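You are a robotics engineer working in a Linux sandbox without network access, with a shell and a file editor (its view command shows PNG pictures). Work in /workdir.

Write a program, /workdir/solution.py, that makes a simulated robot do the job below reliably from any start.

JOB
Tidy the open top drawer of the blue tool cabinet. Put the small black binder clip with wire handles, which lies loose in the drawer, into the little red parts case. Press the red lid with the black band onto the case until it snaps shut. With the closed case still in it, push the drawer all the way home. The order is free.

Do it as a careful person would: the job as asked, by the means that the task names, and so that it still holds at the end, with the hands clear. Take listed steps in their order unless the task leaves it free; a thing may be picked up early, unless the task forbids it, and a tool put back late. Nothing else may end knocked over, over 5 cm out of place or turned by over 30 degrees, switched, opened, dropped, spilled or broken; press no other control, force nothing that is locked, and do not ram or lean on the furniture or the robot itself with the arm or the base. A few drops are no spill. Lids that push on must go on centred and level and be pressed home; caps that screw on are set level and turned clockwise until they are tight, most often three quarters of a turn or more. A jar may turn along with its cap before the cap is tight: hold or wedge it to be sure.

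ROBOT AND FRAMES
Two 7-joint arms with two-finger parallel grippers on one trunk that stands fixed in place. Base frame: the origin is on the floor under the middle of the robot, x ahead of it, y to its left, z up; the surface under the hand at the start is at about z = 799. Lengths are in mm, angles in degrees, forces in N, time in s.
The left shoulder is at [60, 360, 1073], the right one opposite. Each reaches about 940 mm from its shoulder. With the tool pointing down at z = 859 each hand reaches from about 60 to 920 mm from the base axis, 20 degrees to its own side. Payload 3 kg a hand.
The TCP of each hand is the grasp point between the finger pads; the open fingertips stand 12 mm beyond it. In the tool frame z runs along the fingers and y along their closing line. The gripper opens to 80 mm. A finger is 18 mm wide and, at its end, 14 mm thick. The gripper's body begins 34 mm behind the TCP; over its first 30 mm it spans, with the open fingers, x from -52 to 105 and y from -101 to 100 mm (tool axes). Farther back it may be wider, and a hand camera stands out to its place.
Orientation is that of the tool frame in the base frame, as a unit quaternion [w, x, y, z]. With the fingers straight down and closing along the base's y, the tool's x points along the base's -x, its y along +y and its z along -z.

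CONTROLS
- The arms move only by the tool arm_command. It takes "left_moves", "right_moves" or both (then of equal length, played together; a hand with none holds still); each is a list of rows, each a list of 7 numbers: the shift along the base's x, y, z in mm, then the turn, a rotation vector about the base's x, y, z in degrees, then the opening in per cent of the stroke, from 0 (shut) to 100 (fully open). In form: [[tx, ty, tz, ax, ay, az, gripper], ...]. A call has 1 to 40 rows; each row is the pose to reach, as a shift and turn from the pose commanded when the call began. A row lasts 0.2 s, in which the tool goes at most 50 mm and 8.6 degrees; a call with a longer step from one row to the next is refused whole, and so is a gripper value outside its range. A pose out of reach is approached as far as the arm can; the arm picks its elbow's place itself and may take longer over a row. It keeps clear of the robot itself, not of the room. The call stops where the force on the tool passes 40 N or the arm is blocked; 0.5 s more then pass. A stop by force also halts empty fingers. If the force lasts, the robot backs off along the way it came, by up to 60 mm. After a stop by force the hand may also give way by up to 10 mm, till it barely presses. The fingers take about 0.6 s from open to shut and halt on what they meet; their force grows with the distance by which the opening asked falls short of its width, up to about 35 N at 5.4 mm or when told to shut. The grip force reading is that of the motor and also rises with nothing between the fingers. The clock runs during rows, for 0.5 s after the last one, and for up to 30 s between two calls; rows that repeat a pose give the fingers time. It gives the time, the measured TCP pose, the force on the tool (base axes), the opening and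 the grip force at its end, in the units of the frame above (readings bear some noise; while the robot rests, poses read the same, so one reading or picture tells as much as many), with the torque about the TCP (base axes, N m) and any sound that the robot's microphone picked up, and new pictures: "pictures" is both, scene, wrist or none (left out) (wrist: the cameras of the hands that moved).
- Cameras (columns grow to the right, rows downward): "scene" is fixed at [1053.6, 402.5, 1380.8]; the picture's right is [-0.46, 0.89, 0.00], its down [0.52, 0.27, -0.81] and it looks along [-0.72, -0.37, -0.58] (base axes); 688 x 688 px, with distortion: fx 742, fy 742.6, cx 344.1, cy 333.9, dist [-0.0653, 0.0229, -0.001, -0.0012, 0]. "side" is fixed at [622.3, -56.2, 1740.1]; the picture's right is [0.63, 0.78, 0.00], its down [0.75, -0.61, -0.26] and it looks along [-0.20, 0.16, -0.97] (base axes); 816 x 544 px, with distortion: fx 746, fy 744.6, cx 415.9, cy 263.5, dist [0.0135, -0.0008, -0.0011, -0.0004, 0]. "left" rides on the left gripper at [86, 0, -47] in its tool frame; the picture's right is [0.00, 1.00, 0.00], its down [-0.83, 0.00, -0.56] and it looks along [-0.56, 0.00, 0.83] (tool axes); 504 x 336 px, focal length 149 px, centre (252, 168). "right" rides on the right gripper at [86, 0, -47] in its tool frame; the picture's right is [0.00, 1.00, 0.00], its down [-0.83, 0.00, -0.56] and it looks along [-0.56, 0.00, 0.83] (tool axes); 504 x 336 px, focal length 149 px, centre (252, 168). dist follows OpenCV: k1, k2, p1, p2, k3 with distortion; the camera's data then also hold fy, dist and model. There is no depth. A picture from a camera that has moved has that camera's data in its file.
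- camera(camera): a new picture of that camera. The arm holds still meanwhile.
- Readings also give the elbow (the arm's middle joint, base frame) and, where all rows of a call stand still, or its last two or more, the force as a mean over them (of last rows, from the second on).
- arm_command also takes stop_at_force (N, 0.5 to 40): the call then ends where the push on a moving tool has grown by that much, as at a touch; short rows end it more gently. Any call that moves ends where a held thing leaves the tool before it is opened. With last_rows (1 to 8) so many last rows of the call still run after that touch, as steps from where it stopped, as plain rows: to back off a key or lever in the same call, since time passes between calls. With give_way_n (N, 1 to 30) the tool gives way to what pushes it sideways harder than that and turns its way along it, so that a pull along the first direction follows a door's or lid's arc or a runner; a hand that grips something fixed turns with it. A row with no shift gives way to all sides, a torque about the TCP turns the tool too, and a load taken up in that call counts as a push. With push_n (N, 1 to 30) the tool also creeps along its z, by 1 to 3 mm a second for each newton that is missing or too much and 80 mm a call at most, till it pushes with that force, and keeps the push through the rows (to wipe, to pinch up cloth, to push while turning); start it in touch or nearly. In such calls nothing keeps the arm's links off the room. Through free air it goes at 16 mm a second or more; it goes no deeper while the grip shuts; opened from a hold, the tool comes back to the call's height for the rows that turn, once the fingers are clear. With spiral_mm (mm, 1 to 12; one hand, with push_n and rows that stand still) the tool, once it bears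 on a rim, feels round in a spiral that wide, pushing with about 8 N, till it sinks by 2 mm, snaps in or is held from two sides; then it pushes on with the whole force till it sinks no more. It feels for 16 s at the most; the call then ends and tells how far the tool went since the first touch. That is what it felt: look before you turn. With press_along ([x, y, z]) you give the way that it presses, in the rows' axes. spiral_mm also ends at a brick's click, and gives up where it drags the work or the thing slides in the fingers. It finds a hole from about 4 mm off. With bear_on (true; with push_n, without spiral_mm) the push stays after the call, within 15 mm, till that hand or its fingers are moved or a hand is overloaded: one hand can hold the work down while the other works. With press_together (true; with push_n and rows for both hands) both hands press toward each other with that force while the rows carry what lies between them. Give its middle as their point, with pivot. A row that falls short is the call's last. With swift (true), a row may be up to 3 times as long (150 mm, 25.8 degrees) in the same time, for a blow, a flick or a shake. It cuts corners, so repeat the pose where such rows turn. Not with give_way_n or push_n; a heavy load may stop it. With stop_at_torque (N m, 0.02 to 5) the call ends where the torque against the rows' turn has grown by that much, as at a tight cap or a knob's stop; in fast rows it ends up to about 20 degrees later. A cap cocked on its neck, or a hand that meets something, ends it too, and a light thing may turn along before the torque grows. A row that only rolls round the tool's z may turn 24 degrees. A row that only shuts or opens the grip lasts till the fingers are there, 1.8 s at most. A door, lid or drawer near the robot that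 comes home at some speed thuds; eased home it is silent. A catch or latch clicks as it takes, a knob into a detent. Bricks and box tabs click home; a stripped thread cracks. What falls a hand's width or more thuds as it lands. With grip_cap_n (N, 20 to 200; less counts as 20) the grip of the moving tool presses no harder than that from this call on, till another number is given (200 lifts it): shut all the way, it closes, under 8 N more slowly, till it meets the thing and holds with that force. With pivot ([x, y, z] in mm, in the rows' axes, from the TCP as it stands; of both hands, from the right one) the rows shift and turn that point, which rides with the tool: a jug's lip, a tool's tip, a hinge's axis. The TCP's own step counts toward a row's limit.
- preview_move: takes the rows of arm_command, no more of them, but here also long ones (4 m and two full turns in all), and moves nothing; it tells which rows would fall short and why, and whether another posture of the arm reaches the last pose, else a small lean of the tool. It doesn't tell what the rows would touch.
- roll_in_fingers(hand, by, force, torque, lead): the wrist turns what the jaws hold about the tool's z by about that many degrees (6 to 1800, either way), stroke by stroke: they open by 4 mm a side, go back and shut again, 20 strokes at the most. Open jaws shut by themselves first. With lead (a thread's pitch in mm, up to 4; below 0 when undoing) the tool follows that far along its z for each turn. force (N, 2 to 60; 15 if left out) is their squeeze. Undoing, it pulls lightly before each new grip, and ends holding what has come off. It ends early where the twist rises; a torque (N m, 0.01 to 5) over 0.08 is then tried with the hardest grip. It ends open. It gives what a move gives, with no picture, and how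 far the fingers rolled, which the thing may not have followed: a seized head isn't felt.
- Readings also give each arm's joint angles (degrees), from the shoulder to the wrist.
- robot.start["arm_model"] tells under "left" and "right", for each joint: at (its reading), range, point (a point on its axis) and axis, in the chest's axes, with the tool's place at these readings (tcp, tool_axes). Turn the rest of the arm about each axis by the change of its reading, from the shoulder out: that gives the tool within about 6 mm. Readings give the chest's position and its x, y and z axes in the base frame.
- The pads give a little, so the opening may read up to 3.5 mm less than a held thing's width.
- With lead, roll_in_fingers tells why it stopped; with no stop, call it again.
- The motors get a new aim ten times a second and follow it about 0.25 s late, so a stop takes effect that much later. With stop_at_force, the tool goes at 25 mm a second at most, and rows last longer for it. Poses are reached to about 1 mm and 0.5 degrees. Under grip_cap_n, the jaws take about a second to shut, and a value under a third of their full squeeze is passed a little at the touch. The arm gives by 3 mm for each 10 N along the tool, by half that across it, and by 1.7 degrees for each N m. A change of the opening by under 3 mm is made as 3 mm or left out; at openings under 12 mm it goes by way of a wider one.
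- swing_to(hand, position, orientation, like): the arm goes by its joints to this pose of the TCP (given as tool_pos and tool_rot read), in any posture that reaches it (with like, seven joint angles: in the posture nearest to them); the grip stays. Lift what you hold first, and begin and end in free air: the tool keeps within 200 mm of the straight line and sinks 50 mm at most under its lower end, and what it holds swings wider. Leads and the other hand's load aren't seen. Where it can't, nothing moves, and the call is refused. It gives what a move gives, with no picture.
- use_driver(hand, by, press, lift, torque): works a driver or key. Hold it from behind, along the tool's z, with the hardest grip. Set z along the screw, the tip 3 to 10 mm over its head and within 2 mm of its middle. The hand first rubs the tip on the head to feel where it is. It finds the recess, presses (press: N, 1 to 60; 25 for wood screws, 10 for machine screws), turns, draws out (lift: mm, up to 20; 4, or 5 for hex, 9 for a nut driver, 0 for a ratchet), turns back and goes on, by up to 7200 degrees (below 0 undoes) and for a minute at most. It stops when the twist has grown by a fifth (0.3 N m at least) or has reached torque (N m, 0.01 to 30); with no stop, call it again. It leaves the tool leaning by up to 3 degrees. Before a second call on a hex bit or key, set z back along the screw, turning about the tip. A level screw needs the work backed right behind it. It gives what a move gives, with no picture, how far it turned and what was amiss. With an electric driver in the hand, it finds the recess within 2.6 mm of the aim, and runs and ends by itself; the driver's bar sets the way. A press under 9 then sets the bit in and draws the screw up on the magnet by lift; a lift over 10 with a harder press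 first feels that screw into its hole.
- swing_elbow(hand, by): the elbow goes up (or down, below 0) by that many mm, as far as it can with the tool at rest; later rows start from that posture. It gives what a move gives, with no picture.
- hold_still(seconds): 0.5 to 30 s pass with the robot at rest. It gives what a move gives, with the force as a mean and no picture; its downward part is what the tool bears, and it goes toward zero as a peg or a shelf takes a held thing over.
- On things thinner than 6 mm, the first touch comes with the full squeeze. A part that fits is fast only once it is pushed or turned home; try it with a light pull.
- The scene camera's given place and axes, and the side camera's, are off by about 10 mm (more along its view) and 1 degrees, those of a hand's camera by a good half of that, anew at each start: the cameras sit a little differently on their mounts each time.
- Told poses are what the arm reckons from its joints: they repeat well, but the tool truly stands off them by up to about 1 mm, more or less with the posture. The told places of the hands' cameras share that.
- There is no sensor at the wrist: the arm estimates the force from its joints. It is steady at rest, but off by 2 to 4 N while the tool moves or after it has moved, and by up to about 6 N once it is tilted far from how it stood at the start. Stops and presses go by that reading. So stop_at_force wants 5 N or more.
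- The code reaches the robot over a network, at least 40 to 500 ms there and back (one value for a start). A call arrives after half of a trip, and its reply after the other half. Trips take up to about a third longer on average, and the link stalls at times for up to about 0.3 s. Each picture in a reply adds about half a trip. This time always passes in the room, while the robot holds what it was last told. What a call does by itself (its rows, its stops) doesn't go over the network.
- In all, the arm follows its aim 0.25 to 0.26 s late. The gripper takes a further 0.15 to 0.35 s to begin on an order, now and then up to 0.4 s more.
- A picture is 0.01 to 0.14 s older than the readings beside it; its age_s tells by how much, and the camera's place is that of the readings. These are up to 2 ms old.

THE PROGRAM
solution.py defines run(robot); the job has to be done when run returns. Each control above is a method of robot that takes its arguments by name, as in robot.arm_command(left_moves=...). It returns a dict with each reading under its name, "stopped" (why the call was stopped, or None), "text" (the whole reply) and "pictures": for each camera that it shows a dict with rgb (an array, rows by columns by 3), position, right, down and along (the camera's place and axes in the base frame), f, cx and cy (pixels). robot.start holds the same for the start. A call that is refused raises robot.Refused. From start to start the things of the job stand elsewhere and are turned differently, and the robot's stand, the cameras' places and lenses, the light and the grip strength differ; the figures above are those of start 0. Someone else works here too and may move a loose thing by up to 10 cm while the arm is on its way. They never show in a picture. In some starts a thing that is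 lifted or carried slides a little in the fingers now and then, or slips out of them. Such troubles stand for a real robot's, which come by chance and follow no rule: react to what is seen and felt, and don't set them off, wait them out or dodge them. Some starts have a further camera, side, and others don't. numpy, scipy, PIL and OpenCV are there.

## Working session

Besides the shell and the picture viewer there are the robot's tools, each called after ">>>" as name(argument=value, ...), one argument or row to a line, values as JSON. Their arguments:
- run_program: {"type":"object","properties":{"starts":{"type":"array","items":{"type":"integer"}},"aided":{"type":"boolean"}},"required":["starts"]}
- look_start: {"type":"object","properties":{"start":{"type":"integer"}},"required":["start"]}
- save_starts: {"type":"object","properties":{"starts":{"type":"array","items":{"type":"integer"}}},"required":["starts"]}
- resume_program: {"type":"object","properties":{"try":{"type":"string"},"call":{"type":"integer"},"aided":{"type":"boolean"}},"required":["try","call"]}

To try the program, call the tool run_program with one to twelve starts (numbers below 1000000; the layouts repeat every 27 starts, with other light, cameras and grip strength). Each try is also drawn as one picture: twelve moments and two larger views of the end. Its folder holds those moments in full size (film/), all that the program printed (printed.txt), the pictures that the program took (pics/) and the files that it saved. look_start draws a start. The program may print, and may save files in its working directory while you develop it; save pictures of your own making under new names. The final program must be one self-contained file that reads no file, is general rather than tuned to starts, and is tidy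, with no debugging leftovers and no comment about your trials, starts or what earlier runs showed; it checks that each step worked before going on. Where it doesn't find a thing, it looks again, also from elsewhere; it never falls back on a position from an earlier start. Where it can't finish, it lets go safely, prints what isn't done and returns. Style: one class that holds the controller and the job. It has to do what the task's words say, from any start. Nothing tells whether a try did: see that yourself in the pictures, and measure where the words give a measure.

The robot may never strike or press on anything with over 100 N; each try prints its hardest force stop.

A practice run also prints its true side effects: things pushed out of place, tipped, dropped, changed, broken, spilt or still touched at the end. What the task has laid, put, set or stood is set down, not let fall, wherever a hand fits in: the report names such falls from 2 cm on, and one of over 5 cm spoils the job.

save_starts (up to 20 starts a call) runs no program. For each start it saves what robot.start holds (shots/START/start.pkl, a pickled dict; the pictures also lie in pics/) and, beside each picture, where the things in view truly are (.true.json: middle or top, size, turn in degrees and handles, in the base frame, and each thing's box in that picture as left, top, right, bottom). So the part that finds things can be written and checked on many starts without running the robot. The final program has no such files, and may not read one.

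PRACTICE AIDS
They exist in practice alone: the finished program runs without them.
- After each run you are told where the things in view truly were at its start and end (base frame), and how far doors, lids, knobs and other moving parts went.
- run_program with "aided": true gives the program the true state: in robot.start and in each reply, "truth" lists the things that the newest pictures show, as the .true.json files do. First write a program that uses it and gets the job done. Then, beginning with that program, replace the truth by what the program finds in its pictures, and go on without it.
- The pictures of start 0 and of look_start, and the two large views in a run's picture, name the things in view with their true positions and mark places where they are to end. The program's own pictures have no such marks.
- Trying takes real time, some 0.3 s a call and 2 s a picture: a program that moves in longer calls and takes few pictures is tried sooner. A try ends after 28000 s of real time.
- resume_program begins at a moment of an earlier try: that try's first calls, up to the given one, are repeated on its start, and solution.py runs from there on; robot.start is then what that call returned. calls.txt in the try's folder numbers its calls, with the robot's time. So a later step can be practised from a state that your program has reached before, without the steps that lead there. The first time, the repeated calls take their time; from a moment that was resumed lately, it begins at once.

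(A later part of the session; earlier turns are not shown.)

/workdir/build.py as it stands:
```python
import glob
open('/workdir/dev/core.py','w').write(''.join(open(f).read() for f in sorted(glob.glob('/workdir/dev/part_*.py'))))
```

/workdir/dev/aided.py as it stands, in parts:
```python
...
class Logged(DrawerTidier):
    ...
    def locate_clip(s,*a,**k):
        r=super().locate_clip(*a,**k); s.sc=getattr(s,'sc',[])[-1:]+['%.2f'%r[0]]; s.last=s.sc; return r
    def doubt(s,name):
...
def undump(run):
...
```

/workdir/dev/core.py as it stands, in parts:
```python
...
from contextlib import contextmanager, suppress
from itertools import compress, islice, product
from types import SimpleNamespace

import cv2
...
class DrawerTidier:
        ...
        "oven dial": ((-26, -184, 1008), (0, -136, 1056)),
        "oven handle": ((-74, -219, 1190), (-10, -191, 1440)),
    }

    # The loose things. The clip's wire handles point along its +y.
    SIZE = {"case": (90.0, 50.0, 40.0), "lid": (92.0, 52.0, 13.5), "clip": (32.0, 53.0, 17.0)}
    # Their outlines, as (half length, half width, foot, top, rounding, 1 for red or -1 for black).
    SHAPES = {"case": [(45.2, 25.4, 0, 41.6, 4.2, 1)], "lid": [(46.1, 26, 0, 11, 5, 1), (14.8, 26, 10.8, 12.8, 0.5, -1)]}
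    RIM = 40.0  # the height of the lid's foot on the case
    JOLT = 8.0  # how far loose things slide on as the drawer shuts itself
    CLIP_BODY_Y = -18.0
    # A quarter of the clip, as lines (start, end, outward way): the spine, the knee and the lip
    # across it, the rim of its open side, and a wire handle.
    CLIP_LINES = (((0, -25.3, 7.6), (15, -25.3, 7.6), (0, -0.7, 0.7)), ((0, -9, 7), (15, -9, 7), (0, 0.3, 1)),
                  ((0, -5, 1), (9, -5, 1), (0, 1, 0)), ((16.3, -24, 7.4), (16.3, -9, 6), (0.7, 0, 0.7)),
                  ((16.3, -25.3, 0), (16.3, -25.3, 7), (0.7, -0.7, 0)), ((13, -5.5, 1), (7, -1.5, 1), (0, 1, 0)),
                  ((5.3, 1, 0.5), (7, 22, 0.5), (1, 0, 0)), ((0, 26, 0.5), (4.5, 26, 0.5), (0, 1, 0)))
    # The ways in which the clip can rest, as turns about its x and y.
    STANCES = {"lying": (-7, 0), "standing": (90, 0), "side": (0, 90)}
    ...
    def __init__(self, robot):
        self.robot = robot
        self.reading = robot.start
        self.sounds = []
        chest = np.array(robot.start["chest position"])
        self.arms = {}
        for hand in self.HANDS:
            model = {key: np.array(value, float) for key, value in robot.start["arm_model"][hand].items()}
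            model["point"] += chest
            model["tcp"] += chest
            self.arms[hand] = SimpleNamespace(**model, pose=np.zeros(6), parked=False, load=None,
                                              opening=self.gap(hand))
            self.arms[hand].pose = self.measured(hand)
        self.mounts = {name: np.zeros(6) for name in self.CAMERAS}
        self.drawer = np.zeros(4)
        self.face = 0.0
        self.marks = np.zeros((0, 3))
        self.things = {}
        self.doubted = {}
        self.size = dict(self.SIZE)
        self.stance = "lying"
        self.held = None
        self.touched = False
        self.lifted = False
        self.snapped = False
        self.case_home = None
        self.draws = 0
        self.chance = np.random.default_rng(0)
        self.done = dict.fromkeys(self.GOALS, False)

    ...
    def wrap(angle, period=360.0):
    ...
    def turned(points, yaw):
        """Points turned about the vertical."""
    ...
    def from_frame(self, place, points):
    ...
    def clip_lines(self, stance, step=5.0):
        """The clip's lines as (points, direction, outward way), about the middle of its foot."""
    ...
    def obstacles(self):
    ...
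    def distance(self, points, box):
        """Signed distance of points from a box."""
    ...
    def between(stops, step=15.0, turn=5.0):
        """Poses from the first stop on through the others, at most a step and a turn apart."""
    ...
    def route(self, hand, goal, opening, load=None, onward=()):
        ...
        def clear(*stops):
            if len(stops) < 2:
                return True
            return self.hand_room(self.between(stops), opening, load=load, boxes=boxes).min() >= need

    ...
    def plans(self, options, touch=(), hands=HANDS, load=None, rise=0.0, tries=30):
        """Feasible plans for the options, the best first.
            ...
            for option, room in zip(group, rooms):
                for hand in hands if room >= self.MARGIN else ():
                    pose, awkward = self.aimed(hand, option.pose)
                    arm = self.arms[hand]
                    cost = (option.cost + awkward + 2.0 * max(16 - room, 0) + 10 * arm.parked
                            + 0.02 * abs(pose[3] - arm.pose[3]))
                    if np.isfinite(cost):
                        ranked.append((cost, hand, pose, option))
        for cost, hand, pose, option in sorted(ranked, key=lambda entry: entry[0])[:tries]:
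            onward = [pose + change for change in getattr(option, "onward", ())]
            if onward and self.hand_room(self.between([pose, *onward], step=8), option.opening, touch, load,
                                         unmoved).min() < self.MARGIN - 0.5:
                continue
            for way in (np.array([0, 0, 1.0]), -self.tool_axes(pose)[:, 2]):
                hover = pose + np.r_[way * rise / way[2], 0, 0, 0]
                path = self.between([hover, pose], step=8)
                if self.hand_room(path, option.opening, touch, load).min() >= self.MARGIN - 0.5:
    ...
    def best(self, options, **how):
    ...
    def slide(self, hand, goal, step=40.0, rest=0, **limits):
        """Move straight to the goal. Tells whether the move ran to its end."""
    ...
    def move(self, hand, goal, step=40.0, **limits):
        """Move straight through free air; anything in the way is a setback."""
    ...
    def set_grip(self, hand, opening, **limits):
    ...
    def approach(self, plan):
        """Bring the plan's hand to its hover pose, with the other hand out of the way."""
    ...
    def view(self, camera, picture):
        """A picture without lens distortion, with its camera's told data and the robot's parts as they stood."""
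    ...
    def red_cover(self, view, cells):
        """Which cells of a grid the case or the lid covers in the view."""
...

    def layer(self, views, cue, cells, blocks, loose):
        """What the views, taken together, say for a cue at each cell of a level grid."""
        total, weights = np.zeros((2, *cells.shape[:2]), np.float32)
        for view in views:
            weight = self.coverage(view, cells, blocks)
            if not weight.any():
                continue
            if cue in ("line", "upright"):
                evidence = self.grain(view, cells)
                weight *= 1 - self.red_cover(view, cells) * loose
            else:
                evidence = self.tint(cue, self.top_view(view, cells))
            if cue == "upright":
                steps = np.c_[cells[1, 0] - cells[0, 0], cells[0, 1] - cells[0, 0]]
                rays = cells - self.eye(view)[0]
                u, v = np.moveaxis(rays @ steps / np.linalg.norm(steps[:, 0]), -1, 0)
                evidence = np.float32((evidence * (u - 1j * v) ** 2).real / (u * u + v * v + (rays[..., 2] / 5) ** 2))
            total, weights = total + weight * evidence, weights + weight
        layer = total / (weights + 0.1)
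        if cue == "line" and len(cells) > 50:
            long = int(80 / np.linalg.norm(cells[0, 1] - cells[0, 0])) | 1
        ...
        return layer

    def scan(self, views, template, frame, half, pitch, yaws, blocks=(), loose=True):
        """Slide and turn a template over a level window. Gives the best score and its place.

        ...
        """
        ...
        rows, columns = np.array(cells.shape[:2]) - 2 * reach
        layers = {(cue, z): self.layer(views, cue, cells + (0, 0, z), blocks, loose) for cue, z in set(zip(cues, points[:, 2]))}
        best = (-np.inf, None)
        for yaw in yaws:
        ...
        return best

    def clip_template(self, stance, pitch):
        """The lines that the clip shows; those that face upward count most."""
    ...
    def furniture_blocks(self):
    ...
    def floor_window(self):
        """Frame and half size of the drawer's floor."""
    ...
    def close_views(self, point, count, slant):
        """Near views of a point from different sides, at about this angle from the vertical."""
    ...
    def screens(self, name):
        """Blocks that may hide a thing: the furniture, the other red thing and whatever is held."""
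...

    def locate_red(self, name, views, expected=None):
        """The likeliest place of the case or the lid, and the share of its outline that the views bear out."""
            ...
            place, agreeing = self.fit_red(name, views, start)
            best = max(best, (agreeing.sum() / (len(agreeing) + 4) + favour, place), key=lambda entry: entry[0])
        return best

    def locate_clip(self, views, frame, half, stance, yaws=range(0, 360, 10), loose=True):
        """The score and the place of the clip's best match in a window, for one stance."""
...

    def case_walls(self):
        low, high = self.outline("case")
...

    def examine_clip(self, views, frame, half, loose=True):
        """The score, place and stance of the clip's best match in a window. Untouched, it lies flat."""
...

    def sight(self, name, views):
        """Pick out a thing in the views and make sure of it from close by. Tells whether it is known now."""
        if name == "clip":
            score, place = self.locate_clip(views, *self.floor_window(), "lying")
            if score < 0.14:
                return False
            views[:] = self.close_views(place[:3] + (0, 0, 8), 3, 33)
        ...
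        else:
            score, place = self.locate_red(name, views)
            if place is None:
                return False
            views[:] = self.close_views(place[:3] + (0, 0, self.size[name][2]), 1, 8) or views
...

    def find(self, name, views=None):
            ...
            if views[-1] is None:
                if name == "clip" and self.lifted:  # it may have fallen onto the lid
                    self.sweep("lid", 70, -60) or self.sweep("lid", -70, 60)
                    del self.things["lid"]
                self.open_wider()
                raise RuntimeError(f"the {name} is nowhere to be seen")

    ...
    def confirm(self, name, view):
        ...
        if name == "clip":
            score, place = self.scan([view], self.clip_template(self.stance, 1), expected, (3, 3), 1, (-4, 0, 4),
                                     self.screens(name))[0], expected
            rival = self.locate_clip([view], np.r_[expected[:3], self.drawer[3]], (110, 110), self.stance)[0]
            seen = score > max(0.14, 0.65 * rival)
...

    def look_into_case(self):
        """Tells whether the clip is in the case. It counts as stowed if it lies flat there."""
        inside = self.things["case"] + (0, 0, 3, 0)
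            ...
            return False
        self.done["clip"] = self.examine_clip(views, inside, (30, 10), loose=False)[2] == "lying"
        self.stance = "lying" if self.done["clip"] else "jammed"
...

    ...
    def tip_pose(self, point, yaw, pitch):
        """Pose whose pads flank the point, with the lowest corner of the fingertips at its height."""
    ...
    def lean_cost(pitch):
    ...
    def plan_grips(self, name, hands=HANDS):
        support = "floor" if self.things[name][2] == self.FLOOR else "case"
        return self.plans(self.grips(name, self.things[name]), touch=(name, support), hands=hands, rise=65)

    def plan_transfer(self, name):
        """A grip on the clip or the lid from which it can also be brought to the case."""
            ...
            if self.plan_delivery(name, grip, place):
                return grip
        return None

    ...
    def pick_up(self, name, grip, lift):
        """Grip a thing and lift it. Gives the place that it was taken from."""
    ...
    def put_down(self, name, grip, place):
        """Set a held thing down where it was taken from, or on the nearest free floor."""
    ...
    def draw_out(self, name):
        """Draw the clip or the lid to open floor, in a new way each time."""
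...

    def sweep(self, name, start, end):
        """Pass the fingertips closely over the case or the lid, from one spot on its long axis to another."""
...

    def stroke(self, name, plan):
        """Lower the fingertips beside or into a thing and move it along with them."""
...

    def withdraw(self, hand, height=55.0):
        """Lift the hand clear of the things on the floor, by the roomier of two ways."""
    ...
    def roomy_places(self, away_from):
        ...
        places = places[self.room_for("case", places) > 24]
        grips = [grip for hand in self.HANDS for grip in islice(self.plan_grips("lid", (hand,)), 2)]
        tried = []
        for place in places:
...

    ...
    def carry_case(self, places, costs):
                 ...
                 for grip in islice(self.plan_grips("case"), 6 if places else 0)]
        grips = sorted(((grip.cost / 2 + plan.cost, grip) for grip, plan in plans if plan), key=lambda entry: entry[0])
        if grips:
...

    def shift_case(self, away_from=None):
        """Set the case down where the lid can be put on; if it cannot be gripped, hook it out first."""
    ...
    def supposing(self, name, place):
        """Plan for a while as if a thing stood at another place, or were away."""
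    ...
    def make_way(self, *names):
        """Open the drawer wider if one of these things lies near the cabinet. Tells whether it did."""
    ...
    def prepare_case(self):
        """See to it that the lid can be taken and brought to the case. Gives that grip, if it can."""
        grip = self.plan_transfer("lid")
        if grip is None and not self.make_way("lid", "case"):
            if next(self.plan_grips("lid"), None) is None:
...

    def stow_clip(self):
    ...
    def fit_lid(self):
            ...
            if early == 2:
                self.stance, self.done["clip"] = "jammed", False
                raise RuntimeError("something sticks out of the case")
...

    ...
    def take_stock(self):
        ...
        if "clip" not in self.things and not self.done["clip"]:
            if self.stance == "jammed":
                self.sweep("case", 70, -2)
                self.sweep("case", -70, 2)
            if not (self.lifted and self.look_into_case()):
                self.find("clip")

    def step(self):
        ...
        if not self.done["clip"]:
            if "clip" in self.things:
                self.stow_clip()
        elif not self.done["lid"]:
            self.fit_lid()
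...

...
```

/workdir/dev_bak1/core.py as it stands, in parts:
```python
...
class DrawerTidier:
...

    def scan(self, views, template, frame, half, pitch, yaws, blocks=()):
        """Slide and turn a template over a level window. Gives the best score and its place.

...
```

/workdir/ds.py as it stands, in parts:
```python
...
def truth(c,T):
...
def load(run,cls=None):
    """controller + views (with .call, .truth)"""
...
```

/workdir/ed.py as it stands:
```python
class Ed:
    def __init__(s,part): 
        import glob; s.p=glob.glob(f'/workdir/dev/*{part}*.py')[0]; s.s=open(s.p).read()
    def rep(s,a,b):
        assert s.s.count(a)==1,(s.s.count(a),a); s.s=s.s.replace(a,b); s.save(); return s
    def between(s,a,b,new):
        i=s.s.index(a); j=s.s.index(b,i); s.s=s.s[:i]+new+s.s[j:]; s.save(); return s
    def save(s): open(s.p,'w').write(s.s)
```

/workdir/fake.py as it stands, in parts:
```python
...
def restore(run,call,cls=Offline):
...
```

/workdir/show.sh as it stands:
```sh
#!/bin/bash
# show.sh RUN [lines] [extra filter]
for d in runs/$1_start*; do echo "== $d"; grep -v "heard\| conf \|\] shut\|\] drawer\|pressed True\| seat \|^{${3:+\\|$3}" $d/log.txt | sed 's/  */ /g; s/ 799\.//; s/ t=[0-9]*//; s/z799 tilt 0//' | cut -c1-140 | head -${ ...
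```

```bash
cd /workdir; bash show.sh 030 26 | cut -c1-150; ls -la runs/030_start33/*.pkl; cat t20.py | head -30
```

```text
== runs/030_start30
[25] found lid [ 131.6 -149.5 90. ] 0.86 err [1 1 0] 
[27] found case [130.9 37. 90.4] 1.02 err [1 1 0] 
[40] found clip [ 51. 4.7 -50. ] lying 0.51 err [0 0 1] 
[40] surveyed [399.6 50. 0. 0.1] 311 11 home [130.2 35.4 90.5]
[40] pinch0 clip [ 51. 4.7 -50. ] left [ 66.2 15.2 812.5 -160. 0. 0. ] open 40.0 by [ 35. -60.6 0. ]
[43] DOUBT case ['0.51', '0.48'] err [-30 56 0] 
Setback: the case is no longer where it was
[48] found case [176.1 -47.3 90.5] 1.02 err [0 0 1] 
[48] drag clip [ 51. 4.7 -50. ] left [ 61.7 13.7 817. -180. 0. 0. ] open 0.0 by [65.8 23.9 0. ]
[70] found clip [116.5 28. -52. ] lying 0.59 0.31 0.14 err [ 0 -1 -1] 
[70] pick clip left [102.3 16.9 814. 38. 0. 0. ] w 32
[82] === DROP lid 25 10 60 55 -> [29.3 41.4] [798.0, 825.0] tilt 11
[86] in case False lying 1.03 [798.0, 825.0]
[89] NOT FOUND clip lying 0.00 0.00 0.00 
[101] found clip [ 91.5 -117.4 132. ] lying 0.32 0.27 0.18 err [1 3 6] z798 tilt 11
[101] drag lid [ 131.6 -149.5 90. ] right [ 131.6 -149.5 824.5 60. 0. 0. ] open 0.0 by [ 37.6 -13.7 0. ]
[117] found lid [ 169.3 -162.8 90.4] 0.78 err [1 1 0] 
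[117] pick clip right [ 105.8 -104.9 815.4 27. 10. 0. ] w 32
[119] DOUBT clip ['0.18', '0.42'] err [-31 15 13] z799 tilt 11
Setback: the clip is no longer where it was
[123] in case False lying 1.03 [799.0, 825.0]
[136] found clip [ 124.3 -129.8 126. ] lying 0.35 0.31 0.20 err [2 2 7] z799 tilt 11
[136] drag lid [ 169.3 -162.8 90.4] left [ 169.3 -162.8 824.5 165. 0. 0. ] open 0.0 by [ 37.6 -13.7 0. ]
[152] found lid [ 205.9 -176.3 90.8] 0.86 err [0 0 1] 
[152] drag lid [ 205.9 -176.3 90.8] left [ 211.3 -177.8 826.4 165. 15. 0. ] open 0.0 by [-20. 34.6 0. ]
[168] found lid [ 185.8 -141.9 90.6] 0.86 err [0 0 1] 
== runs/030_start33
[26] found lid [ 131.8 -150.1 90.1] 0.85 err [1 0 0] 
[28] found case [ 97.4 78.9 169.9] 1.02 err [1 0 0] 
[38] found clip [ 188.5 -2. -178. ] lying 0.54 err [1 0 0] 
[38] surveyed [459.3 -36.9 0. 45.1] 312 12 home [ 96.6 79.3 169.8]
[38] pick clip left [187.9 16. 814. -88. 0. 0. ] w 32
[42] DOUBT clip ['0.27', '0.27'] err [-58 25 0] 
Setback: the clip is no longer where it was
[53] found clip [ 213.5 -60. -178. ] lying 0.35 err [0 2 0] 
[53] pick clip left [212.3 -40. 816.4 -73. -20. 0. ] w 32
[64] === DROP lid 0 0 20 55 -> [-14. 20.7] [808.0, 829.0] tilt 5
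[69] in case False lying 1.02 [808.0, 829.0]
[72] NOT FOUND clip lying ['0.22', '0.12'] 
[74] NOT FOUND clip lying ['0.12', '0.12'] 
[77] NOT FOUND clip lying ['0.12', '0.12'] 
[79] NOT FOUND clip lying ['0.12', '0.10'] 
[81] NOT FOUND clip lying ['0.10', '0.03'] 
[83] NOT FOUND clip lying ['0.03', '0.10'] 
[87] NOT FOUND clip lying ['0.10', '0.12'] 
[90] NOT FOUND clip lying ['0.12', '0.12'] 
[92] NOT FOUND clip lying ['0.12', '0.09'] 
[94] NOT FOUND clip lying ['0.09', '0.13'] 
[96] NOT FOUND clip lying ['0.13', '0.13'] 
[100] SWEEP lid 70 -60 True
[109] OPEN WIDER True 350 369.5
Setback: the clip is nowhere to be seen
[112] NOT FOUND lid 0.00 
== runs/030_start39
[28] found lid [ 131.2 -149.8 89.9] 0.84 err [-1 2 0] 
[34] found case [183.4 43.3 29.5] 1.01 err [ 0 -1 -1] 
[44] found clip [50.5 41. 4. ] lying 0.21 err [68 42 3] 
[44] surveyed [493.7 143.4 0. -45.2] 311 12 home [182.6 42.9 29.4]
[44] drag clip [50.5 41. 4. ] right [ 71.5 96.6 819.9 -30. 30. 0. ] open 80.0 by [76.6 64.3 0. ]
[46] DOUBT clip ['0.21', '0.40'] err [68 42 3] 
Setback: the clip is no longer where it was
[59] found clip [ 30.5 -37. 4. ] lying 0.36 err [-1 2 3] 
[59] drag clip [ 30.5 -37. 4. ] right [ 28.6 -36. 821.9 -180. -30. 0. ] open 0.0 by [70. 0. 0.]
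[86] found clip [100.5 -36. -2. ] lying 0.45 0.25 0.16 err [ 0 2 -3] 
[86] drag clip [100.5 -36. -2. ] left [ 100.5 -35. 819. -150. 0. 0. ] open 0.0 by [ 37.6 -13.7 0. ]
[106] found clip [138.5 -52. 0. ] lying 0.50 0.27 0.16 err [-1 -1 -1] 
[106] pick clip left [138.5 -70. 814. -90. 0. 0. ] w 32
[118] === DROP case 45 25 45 55 -> [-85.4 -83. ] [786.0, 816.0] tilt 166
[122] in case False lying 1.03 [786.0, 816.0]
[132] found clip [148.8 -71.1 74. ] lying 0.59 0.26 0.22 err [ -1 1 180] z786 tilt 166
[132] drag clip [148.8 -71.1 74. ] left [135.4 -67.2 817. -75. 0. 0. ] open 0.0 by [37.6 13.7 0. ]
[147] in case False lying 1.03 [786.0, 816.0]
[157] found clip [184.3 -58.3 72. ] lying 0.59 0.26 0.14 err [ -1 1 179] z786 tilt 166
[157] pick clip left [201.4 -63.8 814. -18. 0. 0. ] w 32
[168] === DROP case 0 30 0 55 -> [-3.7 3.4] [801.0, 855.0] tilt 97
[172] in case True jammed 0.24 0.42 0.24 [801.0, 855.0]
[176] SWEEP case 70 -2 True
[180] SWEEP case -70 2 True
[184] in case True jammed 0.29 0.40 0.18 [801.0, 855.0]
[188] SWEEP case 70 -2 True
== runs/030_start46
[26] found lid [ 130.8 -149.2 90. ] 0.86 err [ 1 -1 0] 
[31] found case [199.1 86.5 166.9] 1.00 err [-1 -1 0] 
[40] found clip [ 26.5 -59. 176. ] lying 0.36 err [-1 1 0] 
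[40] surveyed [494.2 70.3 0. -44.8] 311 13 home [199.9 86.9 167.3]
[40] drag clip [ 26.5 -59. 176. ] right [ 31.7 -45. 825.9 165. -30. 0. ] open 0.0 by [94. 34.2 0. ]
[65] found clip [120.5 -25. 176. ] lying 0.63 0.26 0.19 err [ 0 1 -1] 
[65] pick clip left [121.8 -7. 814. -94. 0. 0. ] w 32
[76] === DROP lid 40 0 90 55 -> [9.2 0.3] [808.0, 829.0] tilt 4
[80] in case False lying 0.82 [808.0, 829.0]
[83] NOT FOUND clip lying ['0.51', '0.12'] 
[85] NOT FOUND clip lying ['0.12', '0.11'] 
[87] NOT FOUND clip lying ['0.11', '0.14'] 
[89] NOT FOUND clip lying ['0.14', '0.13'] 
[91] NOT FOUND clip lying ['0.13', '0.10'] 
[93] NOT FOUND clip lying ['0.10', '0.10'] 
[98] NOT FOUND clip lying ['0.10', '0.10'] 
[101] NOT FOUND clip lying ['0.10', '0.10'] 
[103] NOT FOUND clip lying ['0.10', '0.10'] 
[112] SWEEP lid 70 -60 True
[121] OPEN WIDER True 351 370.2
Setback: the clip is nowhere to be seen
[126] found lid [ 130.4 -250.5 90.8] 0.82 err [0 0 0] 
[130] in case False lying 0.89 [808.0, 829.0]
[133] NOT FOUND clip lying ['0.10', '0.12'] 
[135] NOT FOUND clip lying ['0.12', '0.14'] 
[145] NOT FOUND clip side 0.12 0.06 0.12 
-rw-r--r-- 1 agent agent 24786405 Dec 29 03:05 runs/030_start33/log.pkl
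-rw-r--r-- 1 agent agent    59157 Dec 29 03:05 runs/030_start33/states.pkl
from ds import *
def st(s):
    S=pickle.load(open(f'shots/{s}/start.pkl','rb')); import json; T={}
    for f in glob.glob(f'shots/{s}/pics/*.true.json'): T|={t['name']:t for t in json.load(open(f))['things']}
    r=R(); r.start=S; c=DrawerTidier(r); return c,[c.view(k,p) for k,p in S['pictures'].items()],truth(c,T)
def all_starts():
    for s in range(20): yield (s,*st(s))
    for run in RUNS:
        if int(run.split('t')[-1])>26:
            c,V=load(run); yield run,c,[v for v in V if v.call==0],V[0].truth
if __name__=='__main__':
  for run,c,S,t in all_starts():
    t0=time.time(); o=[]
    for vs in (S,[v for v in S if v.camera!='side']):
        s,p=c.spot_drawer(vs); o+=[round(float(s),2),np.r_[c.into_frame(t['drawer'],p[:3])[:2],p[3]-t['drawer'][3]]]
    print(run,*o,round(time.time()-t0,1))
```

```bash
cd /workdir; cat > t54.py <<'E'
from fake import *
def go(run,call,groups):
    c=restore(run,call,DrawerTidier); L=undump(run); V={}
    for i,(n,k,x,T) in enumerate(L):
        if 'left_tool_pos' in x: c.reading=x
        if any(i in g for g in groups):
            for cn,p in (x.get('pictures') or {}).items(): V[i]=c.view(cn,p); V[i].T=T
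    for g in groups:
        vs=[V[i] for i in g if i in V]
        if not vs: continue
        t=truth(c,vs[-1].T); lid=t['lid']*[1,1,0,1]+[0,0,799+10,0]; t0=time.time()
        s,p=c.locate_clip(vs,lid,(50,30),'lying',loose=False)
        s2,p2=c.locate_clip(vs,*c.floor_window(),'lying')
        print(run,[(i,V[i].camera) for i in g if i in V],'lid %.2f floor %.2f'%(s,s2),np.r_[(p-t['clip'])[:2],c.wrap(p[3]-t['clip'][3])],'z',t['clip'][2])
go('030_start33',65,[range(70,73),range(70,75),range(70,78),range(70,80),range(70,84),range(70,97),range(84,88),range(88,91),range(0,13),range(13,27)])
go('030_start46',77,[range(81,84),range(81,86),range(81,88),range(81,94),range(81,104),range(94,99),range(99,104),range(0,13),range(13,27)])
E
python3 t54.py
```

```text
030_start33 [(70, 'scene'), (71, 'left'), (72, 'side')] lid 0.27 floor 0.12 [ 0.7 -0.7 -3. ] z 808.0
030_start33 [(70, 'scene'), (71, 'left'), (72, 'side'), (74, 'left')] lid 0.30 floor 0.12 [ 1.2 -0.5 -3. ] z 808.0
030_start33 [(70, 'scene'), (71, 'left'), (72, 'side'), (74, 'left'), (77, 'left')] lid 0.30 floor 0.12 [ 1.2 -0.5 -3. ] z 808.0
030_start33 [(70, 'scene'), (71, 'left'), (72, 'side'), (74, 'left'), (77, 'left'), (79, 'left')] lid 0.31 floor 0.10 [ 1.1 -1.5 -3. ] z 808.0
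030_start33 [(70, 'scene'), (71, 'left'), (72, 'side'), (74, 'left'), (77, 'left'), (79, 'left'), (81, 'left'), (83, 'left')] lid 0.29 floor 0.10 [ 1.2 -0.5 -3. ] z 808.0
030_start33 [(70, 'scene'), (71, 'left'), (72, 'side'), (74, 'left'), (77, 'left'), (79, 'left'), (81, 'left'), (83, 'left'), (87, 'right'), (90, 'right'), (92, 'right'), (94, 'right'), (96, 'right')] lid 0.42 floor 0.13 [ 1.2 -0.5 -3. ] z 808.0
030_start33 [(87, 'right')] lid 0.40 floor 0.18 [1.3 0.5 1. ] z 808.0
030_start33 [(90, 'right')] lid 0.55 floor 0.19 [ 1.7 -0.1  1. ] z 808.0
030_start33 [(0, 'side'), (3, 'left'), (5, 'left'), (7, 'left'), (9, 'left'), (11, 'left')] lid 0.11 floor 0.28 [  21.2 -132.7   94. ] z 799.0
030_start33 [(15, 'right'), (18, 'right'), (20, 'right'), (22, 'right'), (24, 'right'), (26, 'right')] lid 0.13 floor 0.43 [ 101.8 -175.1   -2. ] z 799.0
030_start46 [(81, 'scene'), (82, 'left'), (83, 'side')] lid 0.19 floor 0.12 [0.6 1.4 2. ] z 808.0
030_start46 [(81, 'scene'), (82, 'left'), (83, 'side'), (85, 'left')] lid 0.37 floor 0.11 [-1.3 -1.8  2. ] z 808.0
030_start46 [(81, 'scene'), (82, 'left'), (83, 'side'), (85, 'left'), (87, 'left')] lid 0.37 floor 0.14 [-1.3 -1.8  2. ] z 808.0
030_start46 [(81, 'scene'), (82, 'left'), (83, 'side'), (85, 'left'), (87, 'left'), (89, 'left'), (91, 'left'), (93, 'left')] lid 0.34 floor 0.10 [0.8 0.4 2. ] z 808.0
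030_start46 [(81, 'scene'), (82, 'left'), (83, 'side'), (85, 'left'), (87, 'left'), (89, 'left'), (91, 'left'), (93, 'left'), (98, 'right'), (101, 'right'), (103, 'right')] lid 0.49 floor 0.10 [ 0.1 -0.3  2. ] z 808.0
030_start46 [(98, 'right')] lid 0.44 floor 0.17 [0.1 1.1 0. ] z 808.0
030_start46 [(101, 'right'), (103, 'right')] lid 0.53 floor 0.15 [ 0.1 -0.3  2. ] z 808.0
030_start46 [(0, 'side'), (3, 'left'), (5, 'left'), (7, 'left'), (9, 'left'), (11, 'left')] lid 0.17 floor 0.50 [  12.7 -159.2  -96. ] z 799.0
030_start46 [(16, 'right'), (18, 'right'), (20, 'right'), (22, 'right'), (24, 'right'), (26, 'right')] lid 0.12 floor 0.47 [ -20.  -170.6    2. ] z 799.0
```

```bash
cd /workdir; cat > e1.py <<'E'
from ed import Ed
p=Ed('2_pictures')
p.rep('''    def scan(self, views, template, frame, half, pitch, yaws, blocks=(), loose=True):''','''    def scan(self, views, template, frame, half, pitch, yaws, blocks=()):''')
p.rep('''        layers = {(cue, z): self.layer(views, cue, cells + (0, 0, z), blocks, loose) for cue, z in set(zip(cues, points[:, 2]))}
''','''        layers = {(cue, z): self.layer(views, cue, cells + (0, 0, z), blocks, on_floor=frame[2] == self.FLOOR)
                  for cue, z in set(zip(cues, points[:, 2]))}
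''')
p.rep('def layer(self, views, cue, cells, blocks, loose):','def layer(self, views, cue, cells, blocks, on_floor):')
p.rep('self.red_cover(view, cells) * loose','self.red_cover(view, cells) * on_floor')
s=Ed('2_see')
s.between('    def locate_clip(','    def case_walls(','''    def locate_clip(self, views, frame, half, stance, yaws=range(0, 360, 10)):
        """The score and the place of the clip's best match in a window, for one stance."""
        blocks = self.screens("clip") if frame[2] == self.FLOOR else self.furniture_blocks() + self.case_walls()
        _, place = self.scan(views, self.clip_template(stance, 2), frame, half, 2, yaws, blocks)
        return self.scan(views, self.clip_template(stance, 1), place, (4, 4), 1, range(-8, 9, 2), blocks)

''')
s.between('    def examine_clip(','        else:\n            score, place = self.locate_red(name, views)\n','''    def examine_clip(self, views, frame, half, stances):
        """The score and the place of the clip's best match in a window. Notes the stance that fits best."""
        score, place, self.stance = max(((*self.locate_clip(views, frame, half, stance), stance) for stance in stances),
                                        key=itemgetter(0))
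        self.size["clip"] = np.ptp(np.vstack([points for points, *_ in self.clip_lines(self.stance, 1)]), axis=0)
        return score, place

    def sight(self, name, views):
        """Pick out a thing in the views and make sure of it from close by. Tells whether it is known now."""
        if name == "clip":
            score, place = self.locate_clip(views, *self.floor_window(), "lying")
            if self.lifted:  # it may have fallen onto the lid
                top = self.things["lid"] + (0, 0, self.LID_TOP, 0)
                score, place = max((score, place), self.locate_clip(views, top, (50, 30), "lying"), key=itemgetter(0))
            if score < 0.14:
                return False
            views[:] = self.close_views(place[:3] + (0, 0, 8), 3, 33)
            stances = self.STANCES if self.touched and place[2] == self.FLOOR else ["lying"]
            score, place = self.examine_clip(views, np.r_[place[:3], self.drawer[3]], (40, 40), stances)
''')
s.rep('''                if name == "clip" and self.lifted:  # it may have fallen onto the lid
                    self.sweep("lid", 70, -60) or self.sweep("lid", -70, 60)
                    del self.things["lid"]
''','')
s.rep('''            score, place = self.scan([view], self.clip_template(self.stance, 1), expected, (3, 3), 1, (-4, 0, 4),
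                                     self.screens(name))[0], expected
''','''            score, place = self.locate_clip([view], expected, (0, 0), self.stance, [0])[0], expected
''')
s.rep('''        """Tells whether the clip is in the case. It counts as stowed if it lies flat there."""''','''        """Tells whether the clip is in the case. It counts as stowed unless it stands upright there."""''')
s.between('        self.done["clip"] = self.examine_clip(views, inside','        return True','''        _, place = self.examine_clip(views, inside, (30, 10), self.STANCES)
        self.done["clip"] = self.stance != "standing"
        if not self.done["clip"]:
            self.things["clip"] = place
''')
s.rep('''            best = max(best, (agreeing.sum() / (len(agreeing) + 4) + favour, place), key=lambda entry: entry[0])''','''            best = max(best, (agreeing.sum() / (len(agreeing) + 4) + favour, place), key=itemgetter(0))''')
h=Ed('0_head')
h.rep('from itertools import compress, islice, product\n','from itertools import compress, islice, product\nfrom operator import itemgetter\n')
h.rep('''    RIM = 40.0  # the height of the lid's foot on the case
''','''    RIM = 40.0  # the height of the lid's foot on the case
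    LID_TOP = 11.0
''')
h.rep('''        self.snapped = False
''','''        self.jammed = False
        self.snapped = False
''')
Ed('1_robot').rep('sorted(ranked, key=lambda entry: entry[0])','sorted(ranked, key=itemgetter(0))')
j=Ed('3_job')
j.rep('''        if name == "clip":
            spots = [((0, self.CLIP_BODY_Y, 3), 90 + skew, 32, 58, abs(skew)) for skew in (0, -15, 15)]
''','''        if name == "clip":
            spots = ([((0, 0, 41), 90, 14, 40, 0)] if self.stance == "standing" else
                     [((0, self.CLIP_BODY_Y, 3), 90 + skew, 32, 58, abs(skew)) for skew in (0, -15, 15)])
''')
j.rep('''        support = "floor" if self.things[name][2] == self.FLOOR else "case"
        return self.plans(self.grips(name, self.things[name]), touch=(name, support), hands=hands, rise=65)
''','''        place, boxes = self.things[name], self.obstacles()
        support = min(boxes.keys() - {name}, key=lambda other: self.distance(place[:3], boxes[other]))
        return self.plans(self.grips(name, place), touch=(name, support), hands=hands, rise=65)
''')
j.between('    def sweep(','    def stroke(','''    def sweep(self, side):
        """Pass the fingertips closely over the case, from one end to its middle, to fell what sticks out."""
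        case = self.things["case"]
        way = np.r_[self.turned((-72 * side, 0, 0), case[3]), 0, 0, 0]
        point = self.from_frame(case, (70 * side, 0, self.RIM + 4))
        plan = self.best([SimpleNamespace(pose=self.tip_pose(point, case[3] + yaw, pitch), opening=0, onward=[way],
                                          cost=yaw % 180 / 9 + self.lean_cost(pitch))
                          for yaw, pitch in product(range(0, 360, 45), (0, 15, -15))], touch=("case",), rise=35)
        if plan is not None:
            self.approach(plan)
            self.set_grip(plan.hand, 0)
            self.move(plan.hand, plan.pose, stop_at_force=8)
            self.slide(plan.hand, plan.pose + way, 6)
            self.withdraw(plan.hand, 35)

    def fish_out(self):
        """Take a clip that stands upright in the case by its wires, and set it on the floor."""
        self.jammed = True
        grip = next(self.plan_grips("clip"), None)
        if grip is None:
            del self.things["clip"]
            raise RuntimeError("the clip stands upright in the case")
        self.put_down("clip", grip, self.pick_up("clip", grip, 55))
        self.jammed = False

''')
j.rep('''        grips = [grip for hand in self.HANDS for grip in islice(self.plan_grips("lid", (hand,)), 2)]
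''','''        with self.supposing("clip", None):
            grips = [grip for hand in self.HANDS for grip in islice(self.plan_grips("lid", (hand,)), 2)]
''')
j.rep('''for grip, plan in plans if plan), key=lambda entry: entry[0])''','''for grip, plan in plans if plan), key=itemgetter(0))''')
j.between('        grip = self.plan_transfer("lid")\n        if grip is None and not','        return grip\n','''        with self.supposing("clip", None):
            grip = self.plan_transfer("lid")
            within_reach = grip or next(self.plan_grips("lid"), None)
        if grip is None and not self.make_way("lid", "case"):
            if within_reach:
                self.shift_case()
            else:
                self.draw_out("lid")
''')
j.rep('''                self.stance, self.done["clip"] = "jammed", False''','''                self.jammed, self.done["clip"] = True, False''')
j.rep('''            if self.stance == "jammed":
                self.sweep("case", 70, -2)
                self.sweep("case", -70, 2)
''','''            if self.jammed:
                self.sweep(1)
                self.sweep(-1)
                self.jammed = False
''')
j.rep('''            if "clip" in self.things:
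                self.stow_clip()
''','''            upright_in_case = self.stance == "standing" and self.things["clip"][2] > self.FLOOR
            self.fish_out() if upright_in_case else self.stow_clip()
''')
a=Ed('aided')
a.between('    def examine_clip(','    def locate_red(','''    def examine_clip(s,views,frame,half,stances):
        s.sc=[]; r=super().examine_clip(views,frame,half,stances); s.last=' '.join(s.sc)+' z%d'%frame[2]; return r
''')
a.rep("s.sc=getattr(s,'sc',[])[-1:]+['%.2f'%r[0]]","s.sc=getattr(s,'sc',[])[-2:]+['%.2f'%r[0]]")
E
python3 e1.py && python3 build.py && grep -n "loose" dev/core.py; cat > t55.py <<'E'
from fake import *
# baseline: lid-top score in near views of a bare lid
for run in ['025_start27','025_start28','025_start29','025_start30','025_start31','025_start33','025_start35','025_start39','025_start44','025_start46','025_start59']:
    try: c,V=load(run)
    except Exception as e: print(run,'lost'); continue
    S=pickle.load(open(f'runs/{run}/states.pkl','rb')); k=sorted(S)[1]; vars(c).update(S[k])
    lid=c.things['lid']; top=lid+(0,0,11,0)
    near=[v for v in V if v.camera in c.HANDS and np.linalg.norm(v.position-lid[:3])<260 and v.truth and abs(v.truth['lid']-lid)[:3].max()<4]
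    print(run,len(near),[round(float(c.locate_clip([v],top,(50,30),'lying')[0]),2) for v in near],'all %.2f'%c.locate_clip(near,top,(50,30),'lying')[0])
E
python3 t55.py
```

```text
56:    # The loose things. The clip's wire handles point along its +y.
62:    JOLT = 8.0  # how far loose things slide on as the drawer shuts itself
1692:        """Put down whatever is still held, and lift the hands clear of the loose things."""
025_start27 4 [0.0, 0.0, 0.24, 0.13] all 0.12
025_start28 lost
025_start29 4 [0.16, 0.18, 0.18, 0.2] all 0.08
025_start30 21 [0.24, 0.19, 0.22, 0.2, 0.12, 0.0, 0.21, 0.16, 0.14, 0.16, 0.19, 0.2, 0.15, 0.23, 0.23, 0.18, 0.32, 0.23, 0.17, 0.2, 0.19] all 0.10
025_start31 9 [0.14, 0.0, 0.07, 0.04, 0.25, 0.21, 0.17, 0.17, 0.17] all 0.13
025_start33 10 [0.19, 0.14, 0.2, 0.16, 0.2, 0.03, 0.15, 0.19, 0.16, 0.14] all 0.10Traceback (most recent call last):
  File "/workdir/t55.py", line 9, in <module>
    print(run,len(near),[round(float(c.locate_clip([v],top,(50,30),'lying')[0]),2) for v in near],'all %.2f'%c.locate_clip(near,top,(50,30),'lying')[0])
                                     ~~~~~~~~~~~~~^^^^^^^^^^^^^^^^^^^^^^^^^
  File "/workdir/dev/core.py", line 928, in locate_clip
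    blocks = self.screens("clip") if frame[2] == self.FLOOR else self.furniture_blocks() + self.case_walls()
                                                                                           ~~~~~~~~~~~~~~~^^
  File "/workdir/dev/core.py", line 934, in case_walls
    return [self.block(self.things["case"], np.where(np.arange(3) == axis, side, low),
                       ~~~~~~~~~~~^^^^^^^^
KeyError: 'case'
```

```bash
cd /workdir; cat > e2.py <<'E'
from ed import Ed
s=Ed('2_see')
s.between('    def locate_clip(','    def case_walls(','''    def locate_clip(self, views, frame, half, stance, yaws=range(0, 360, 10)):
        """The score and the place of the clip's best match in a window, for one stance."""
        on_floor = frame[2] == self.FLOOR
        blocks = self.screens("clip") if on_floor else self.furniture_blocks() + self.case_walls()
        _, place = self.scan(views, self.clip_template(stance, 2), frame, half, 2, yaws, blocks)
        score, place = self.scan(views, self.clip_template(stance, 1), place, (4, 4), 1, range(-8, 9, 2), blocks)
        return score - (0 if on_floor else self.EDGE_SCORE), place

''')
Ed('0_head').rep('''"clip": 0.2}
''','''"clip": 0.2}
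    EDGE_SCORE = 0.06  # what the lid's or the case's own edges add to the score of a clip on them
''')
E
python3 e2.py && python3 build.py; cp drop_stub.py solution.py
```

```text
(no output)
```

>>> run_program(
  starts=[30,33,39,46],
  aided=true,
)

```text
start 30: the program ran to its end; ended at 650 s after 340 calls; force stops 0; side effects: none; picture: runs/032_start30/film.png
truly, at the start (base frame, mm): binder clip middle [451.0, 55.0, 807.0], turned -51.0 degrees; red fuse case middle [529.0, 86.0, 819.0], turned 90.0 degrees; top tool cabinet drawer middle [501.0, 50.0, 841.0], slid to 330.0 (shut 0.0, open 375.0); lab oven heat dial middle [699.0, -110.0, 1032.0], turned to -0.0 degrees (shut 0.0, open 270.0); lab oven door middle [716.0, 47.0, 1315.0], turned to 0.0 degrees (shut 0.0, open 110.0); fuse case lid middle [530.0, -100.0, 806.0], turned 90.0 degrees
truly, at the end (base frame, mm): binder clip middle [636.0, 61.0, 815.0], turned 61.0 degrees; red fuse case middle [521.0, 166.0, 819.0], turned 91.0 degrees; top tool cabinet drawer middle [501.0, 50.0, 841.0], slid to 329.9 (shut 0.0, open 375.0); fuse case lid middle [537.0, -86.0, 806.0], turned 90.0 degrees; lab oven heat dial middle [699.0, -110.0, 1032.0], turned to -0.0 degrees (shut 0.0, open 270.0); second tool cabinet drawer middle [831.0, 50.0, 694.0], slid to 0.0 (shut 0.0, open 375.0); third tool cabinet drawer middle [831.0, 50.0, 547.0], slid to 0.0 (shut 0.0, open 375.0); lab oven door middle [716.0, 47.0, 1315.0], turned to 0.0 degrees (shut 0.0, open 110.0)
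truly, parts that move: top tool cabinet drawer slides from 0 (shut) to 375 (open) mm: 330 at the start, 329.9 to 330 on the way, 329.9 at the end; lab oven heat dial turns from 0 (shut) to 270 (open) degrees: -0 at the start, -0 to -0 on the way, -0 at the end; lab oven door turns from 0 (shut) to 110 (open) degrees: 0 at the start, 0 to 0 on the way, 0 at the end; second tool cabinet drawer slides from 0 (shut) to 375 (open) mm: 0 at the start, 0 to 0 on the way, 0 at the end; third tool cabinet drawer slides from 0 (shut) to 375 (open) mm: 0 at the start, 0 to 0 on the way, 0 at the end
STUCK | setbacks 2 leant 0 cpu 110 s

start 33: the program ran to its end; ended at 859 s after 370 calls; force stops 0; side effects: none; picture: runs/032_start33/film.png
truly, at the start (base frame, mm): binder clip middle [593.0, 95.0, 807.0], turned -133.0 degrees; red fuse case middle [471.0, 88.0, 819.0], turned 35.0 degrees; top tool cabinet drawer middle [531.0, 36.0, 841.0], slid to 330.0 (shut 0.0, open 375.0); lab oven door middle [686.0, 186.0, 1315.0], turned to 0.0 degrees (shut 0.0, open 110.0); lab oven heat dial middle [784.0, 63.0, 1032.0], turned to -0.0 degrees (shut 0.0, open 270.0); fuse case lid middle [658.0, -49.0, 806.0], turned 135.0 degrees
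truly, at the end (base frame, mm): binder clip middle [550.0, 134.0, 805.0], turned 113.0 degrees; red fuse case middle [535.0, 131.0, 819.0], turned 35.0 degrees; top tool cabinet drawer middle [531.0, 36.0, 841.0], slid to 330.0 (shut 0.0, open 375.0); fuse case lid middle [535.0, 131.0, 846.0], turned -145.0 degrees; lab oven heat dial middle [784.0, 63.0, 1032.0], turned to -0.0 degrees (shut 0.0, open 270.0); lab oven door middle [686.0, 186.0, 1315.0], turned to 0.0 degrees (shut 0.0, open 110.0)
truly, parts that move: top tool cabinet drawer slides from 0 (shut) to 375 (open) mm: 330 at the start, 330 to 330 on the way, 330 at the end; lab oven door turns from 0 (shut) to 110 (open) degrees: 0 at the start, 0 to 0 on the way, 0 at the end; lab oven heat dial turns from 0 (shut) to 270 (open) degrees: -0 at the start, -0 to -0 on the way, -0 at the end
stowed | setbacks 7 leant 0 cpu 142 s

start 39: the program ran to its end; ended at 533 s after 253 calls; force stops 0; side effects: none; picture: runs/032_start39/film.png
truly, at the start (base frame, mm): binder clip middle [558.0, 136.0, 807.0], turned -43.0 degrees; red fuse case middle [654.0, 45.0, 819.0], turned -15.0 degrees; top tool cabinet drawer middle [566.0, 70.0, 841.0], slid to 330.0 (shut 0.0, open 375.0); lab oven heat dial middle [593.0, -183.0, 1032.0], turned to -0.0 degrees (shut 0.0, open 270.0); fuse case lid middle [481.0, -57.0, 806.0], turned 45.0 degrees; lab oven door middle [716.0, -85.0, 1315.0], turned to 0.0 degrees (shut 0.0, open 110.0)
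truly, at the end (base frame, mm): binder clip middle [672.0, 91.0, 824.0], turned 167.0 degrees; red fuse case middle [655.0, 45.0, 819.0], turned -15.0 degrees; top tool cabinet drawer middle [566.0, 70.0, 841.0], slid to 329.9 (shut 0.0, open 375.0); fuse case lid middle [481.0, -57.0, 806.0], turned 45.0 degrees; lab oven heat dial middle [593.0, -183.0, 1032.0], turned to -0.0 degrees (shut 0.0, open 270.0); second tool cabinet drawer middle [800.0, -163.0, 694.0], slid to 0.0 (shut 0.0, open 375.0); lab oven door middle [716.0, -85.0, 1315.0], turned to 0.0 degrees (shut 0.0, open 110.0)
truly, parts that move: top tool cabinet drawer slides from 0 (shut) to 375 (open) mm: 330 at the start, 329.9 to 330 on the way, 329.9 at the end; lab oven heat dial turns from 0 (shut) to 270 (open) degrees: -0 at the start, -0 to -0 on the way, -0 at the end; lab oven door turns from 0 (shut) to 110 (open) degrees: 0 at the start, 0 to 0 on the way, 0 at the end; second tool cabinet drawer slides from 0 (shut) to 375 (open) mm: 0 at the start, 0 to 0 on the way, 0 at the end; third tool cabinet drawer slides from 0 (shut) to 375 (open) mm: 0 at the start, 0 to 0 on the way, 0 at the end
STUCK | setbacks 5 leant 0 cpu 65 s

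start 46: the program ran to its end; ended at 1075 s after 443 calls; force stops 0; side effects: none; picture: runs/032_start46/film.png
truly, at the start (base frame, mm): binder clip middle [472.0, 9.0, 807.0], turned 131.0 degrees; red fuse case middle [697.0, -8.0, 819.0], turned 122.0 degrees; top tool cabinet drawer middle [566.0, -1.0, 841.0], slid to 330.0 (shut 0.0, open 375.0); lab oven heat dial middle [593.0, -254.0, 1032.0], turned to -0.0 degrees (shut 0.0, open 270.0); lab oven door middle [716.0, -155.0, 1315.0], turned to 0.0 degrees (shut 0.0, open 110.0); fuse case lid middle [481.0, -127.0, 806.0], turned 45.0 degrees
truly, at the end (base frame, mm): binder clip middle [687.0, 9.0, 819.0], turned 131.0 degrees; red fuse case middle [672.0, 13.0, 819.0], turned 123.0 degrees; top tool cabinet drawer middle [538.0, 28.0, 841.0], slid to 370.5 (shut 0.0, open 375.0); lab oven heat dial middle [593.0, -254.0, 1032.0], turned to -0.0 degrees (shut 0.0, open 270.0); fuse case lid middle [452.0, -99.0, 806.0], turned 45.0 degrees; second tool cabinet drawer middle [800.0, -234.0, 694.0], slid to 0.0 (shut 0.0, open 375.0)
truly, parts that move: top tool cabinet drawer slides from 0 (shut) to 375 (open) mm: 330 at the start, 329.9 to 370.5 on the way, 370.5 at the end; lab oven heat dial turns from 0 (shut) to 270 (open) degrees: -0 at the start, -0 to -0 on the way, -0 at the end; lab oven door turns from 0 (shut) to 110 (open) degrees: 0 at the start, 0 to 0 on the way, 0 at the end; second tool cabinet drawer slides from 0 (shut) to 375 (open) mm: 0 at the start, 0 to 0 on the way, 0 at the end; third tool cabinet drawer slides from 0 (shut) to 375 (open) mm: 0 at the start, 0 to 0 on the way, 0 at the end
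STUCK | setbacks 9 leant 0 cpu 263 s
```

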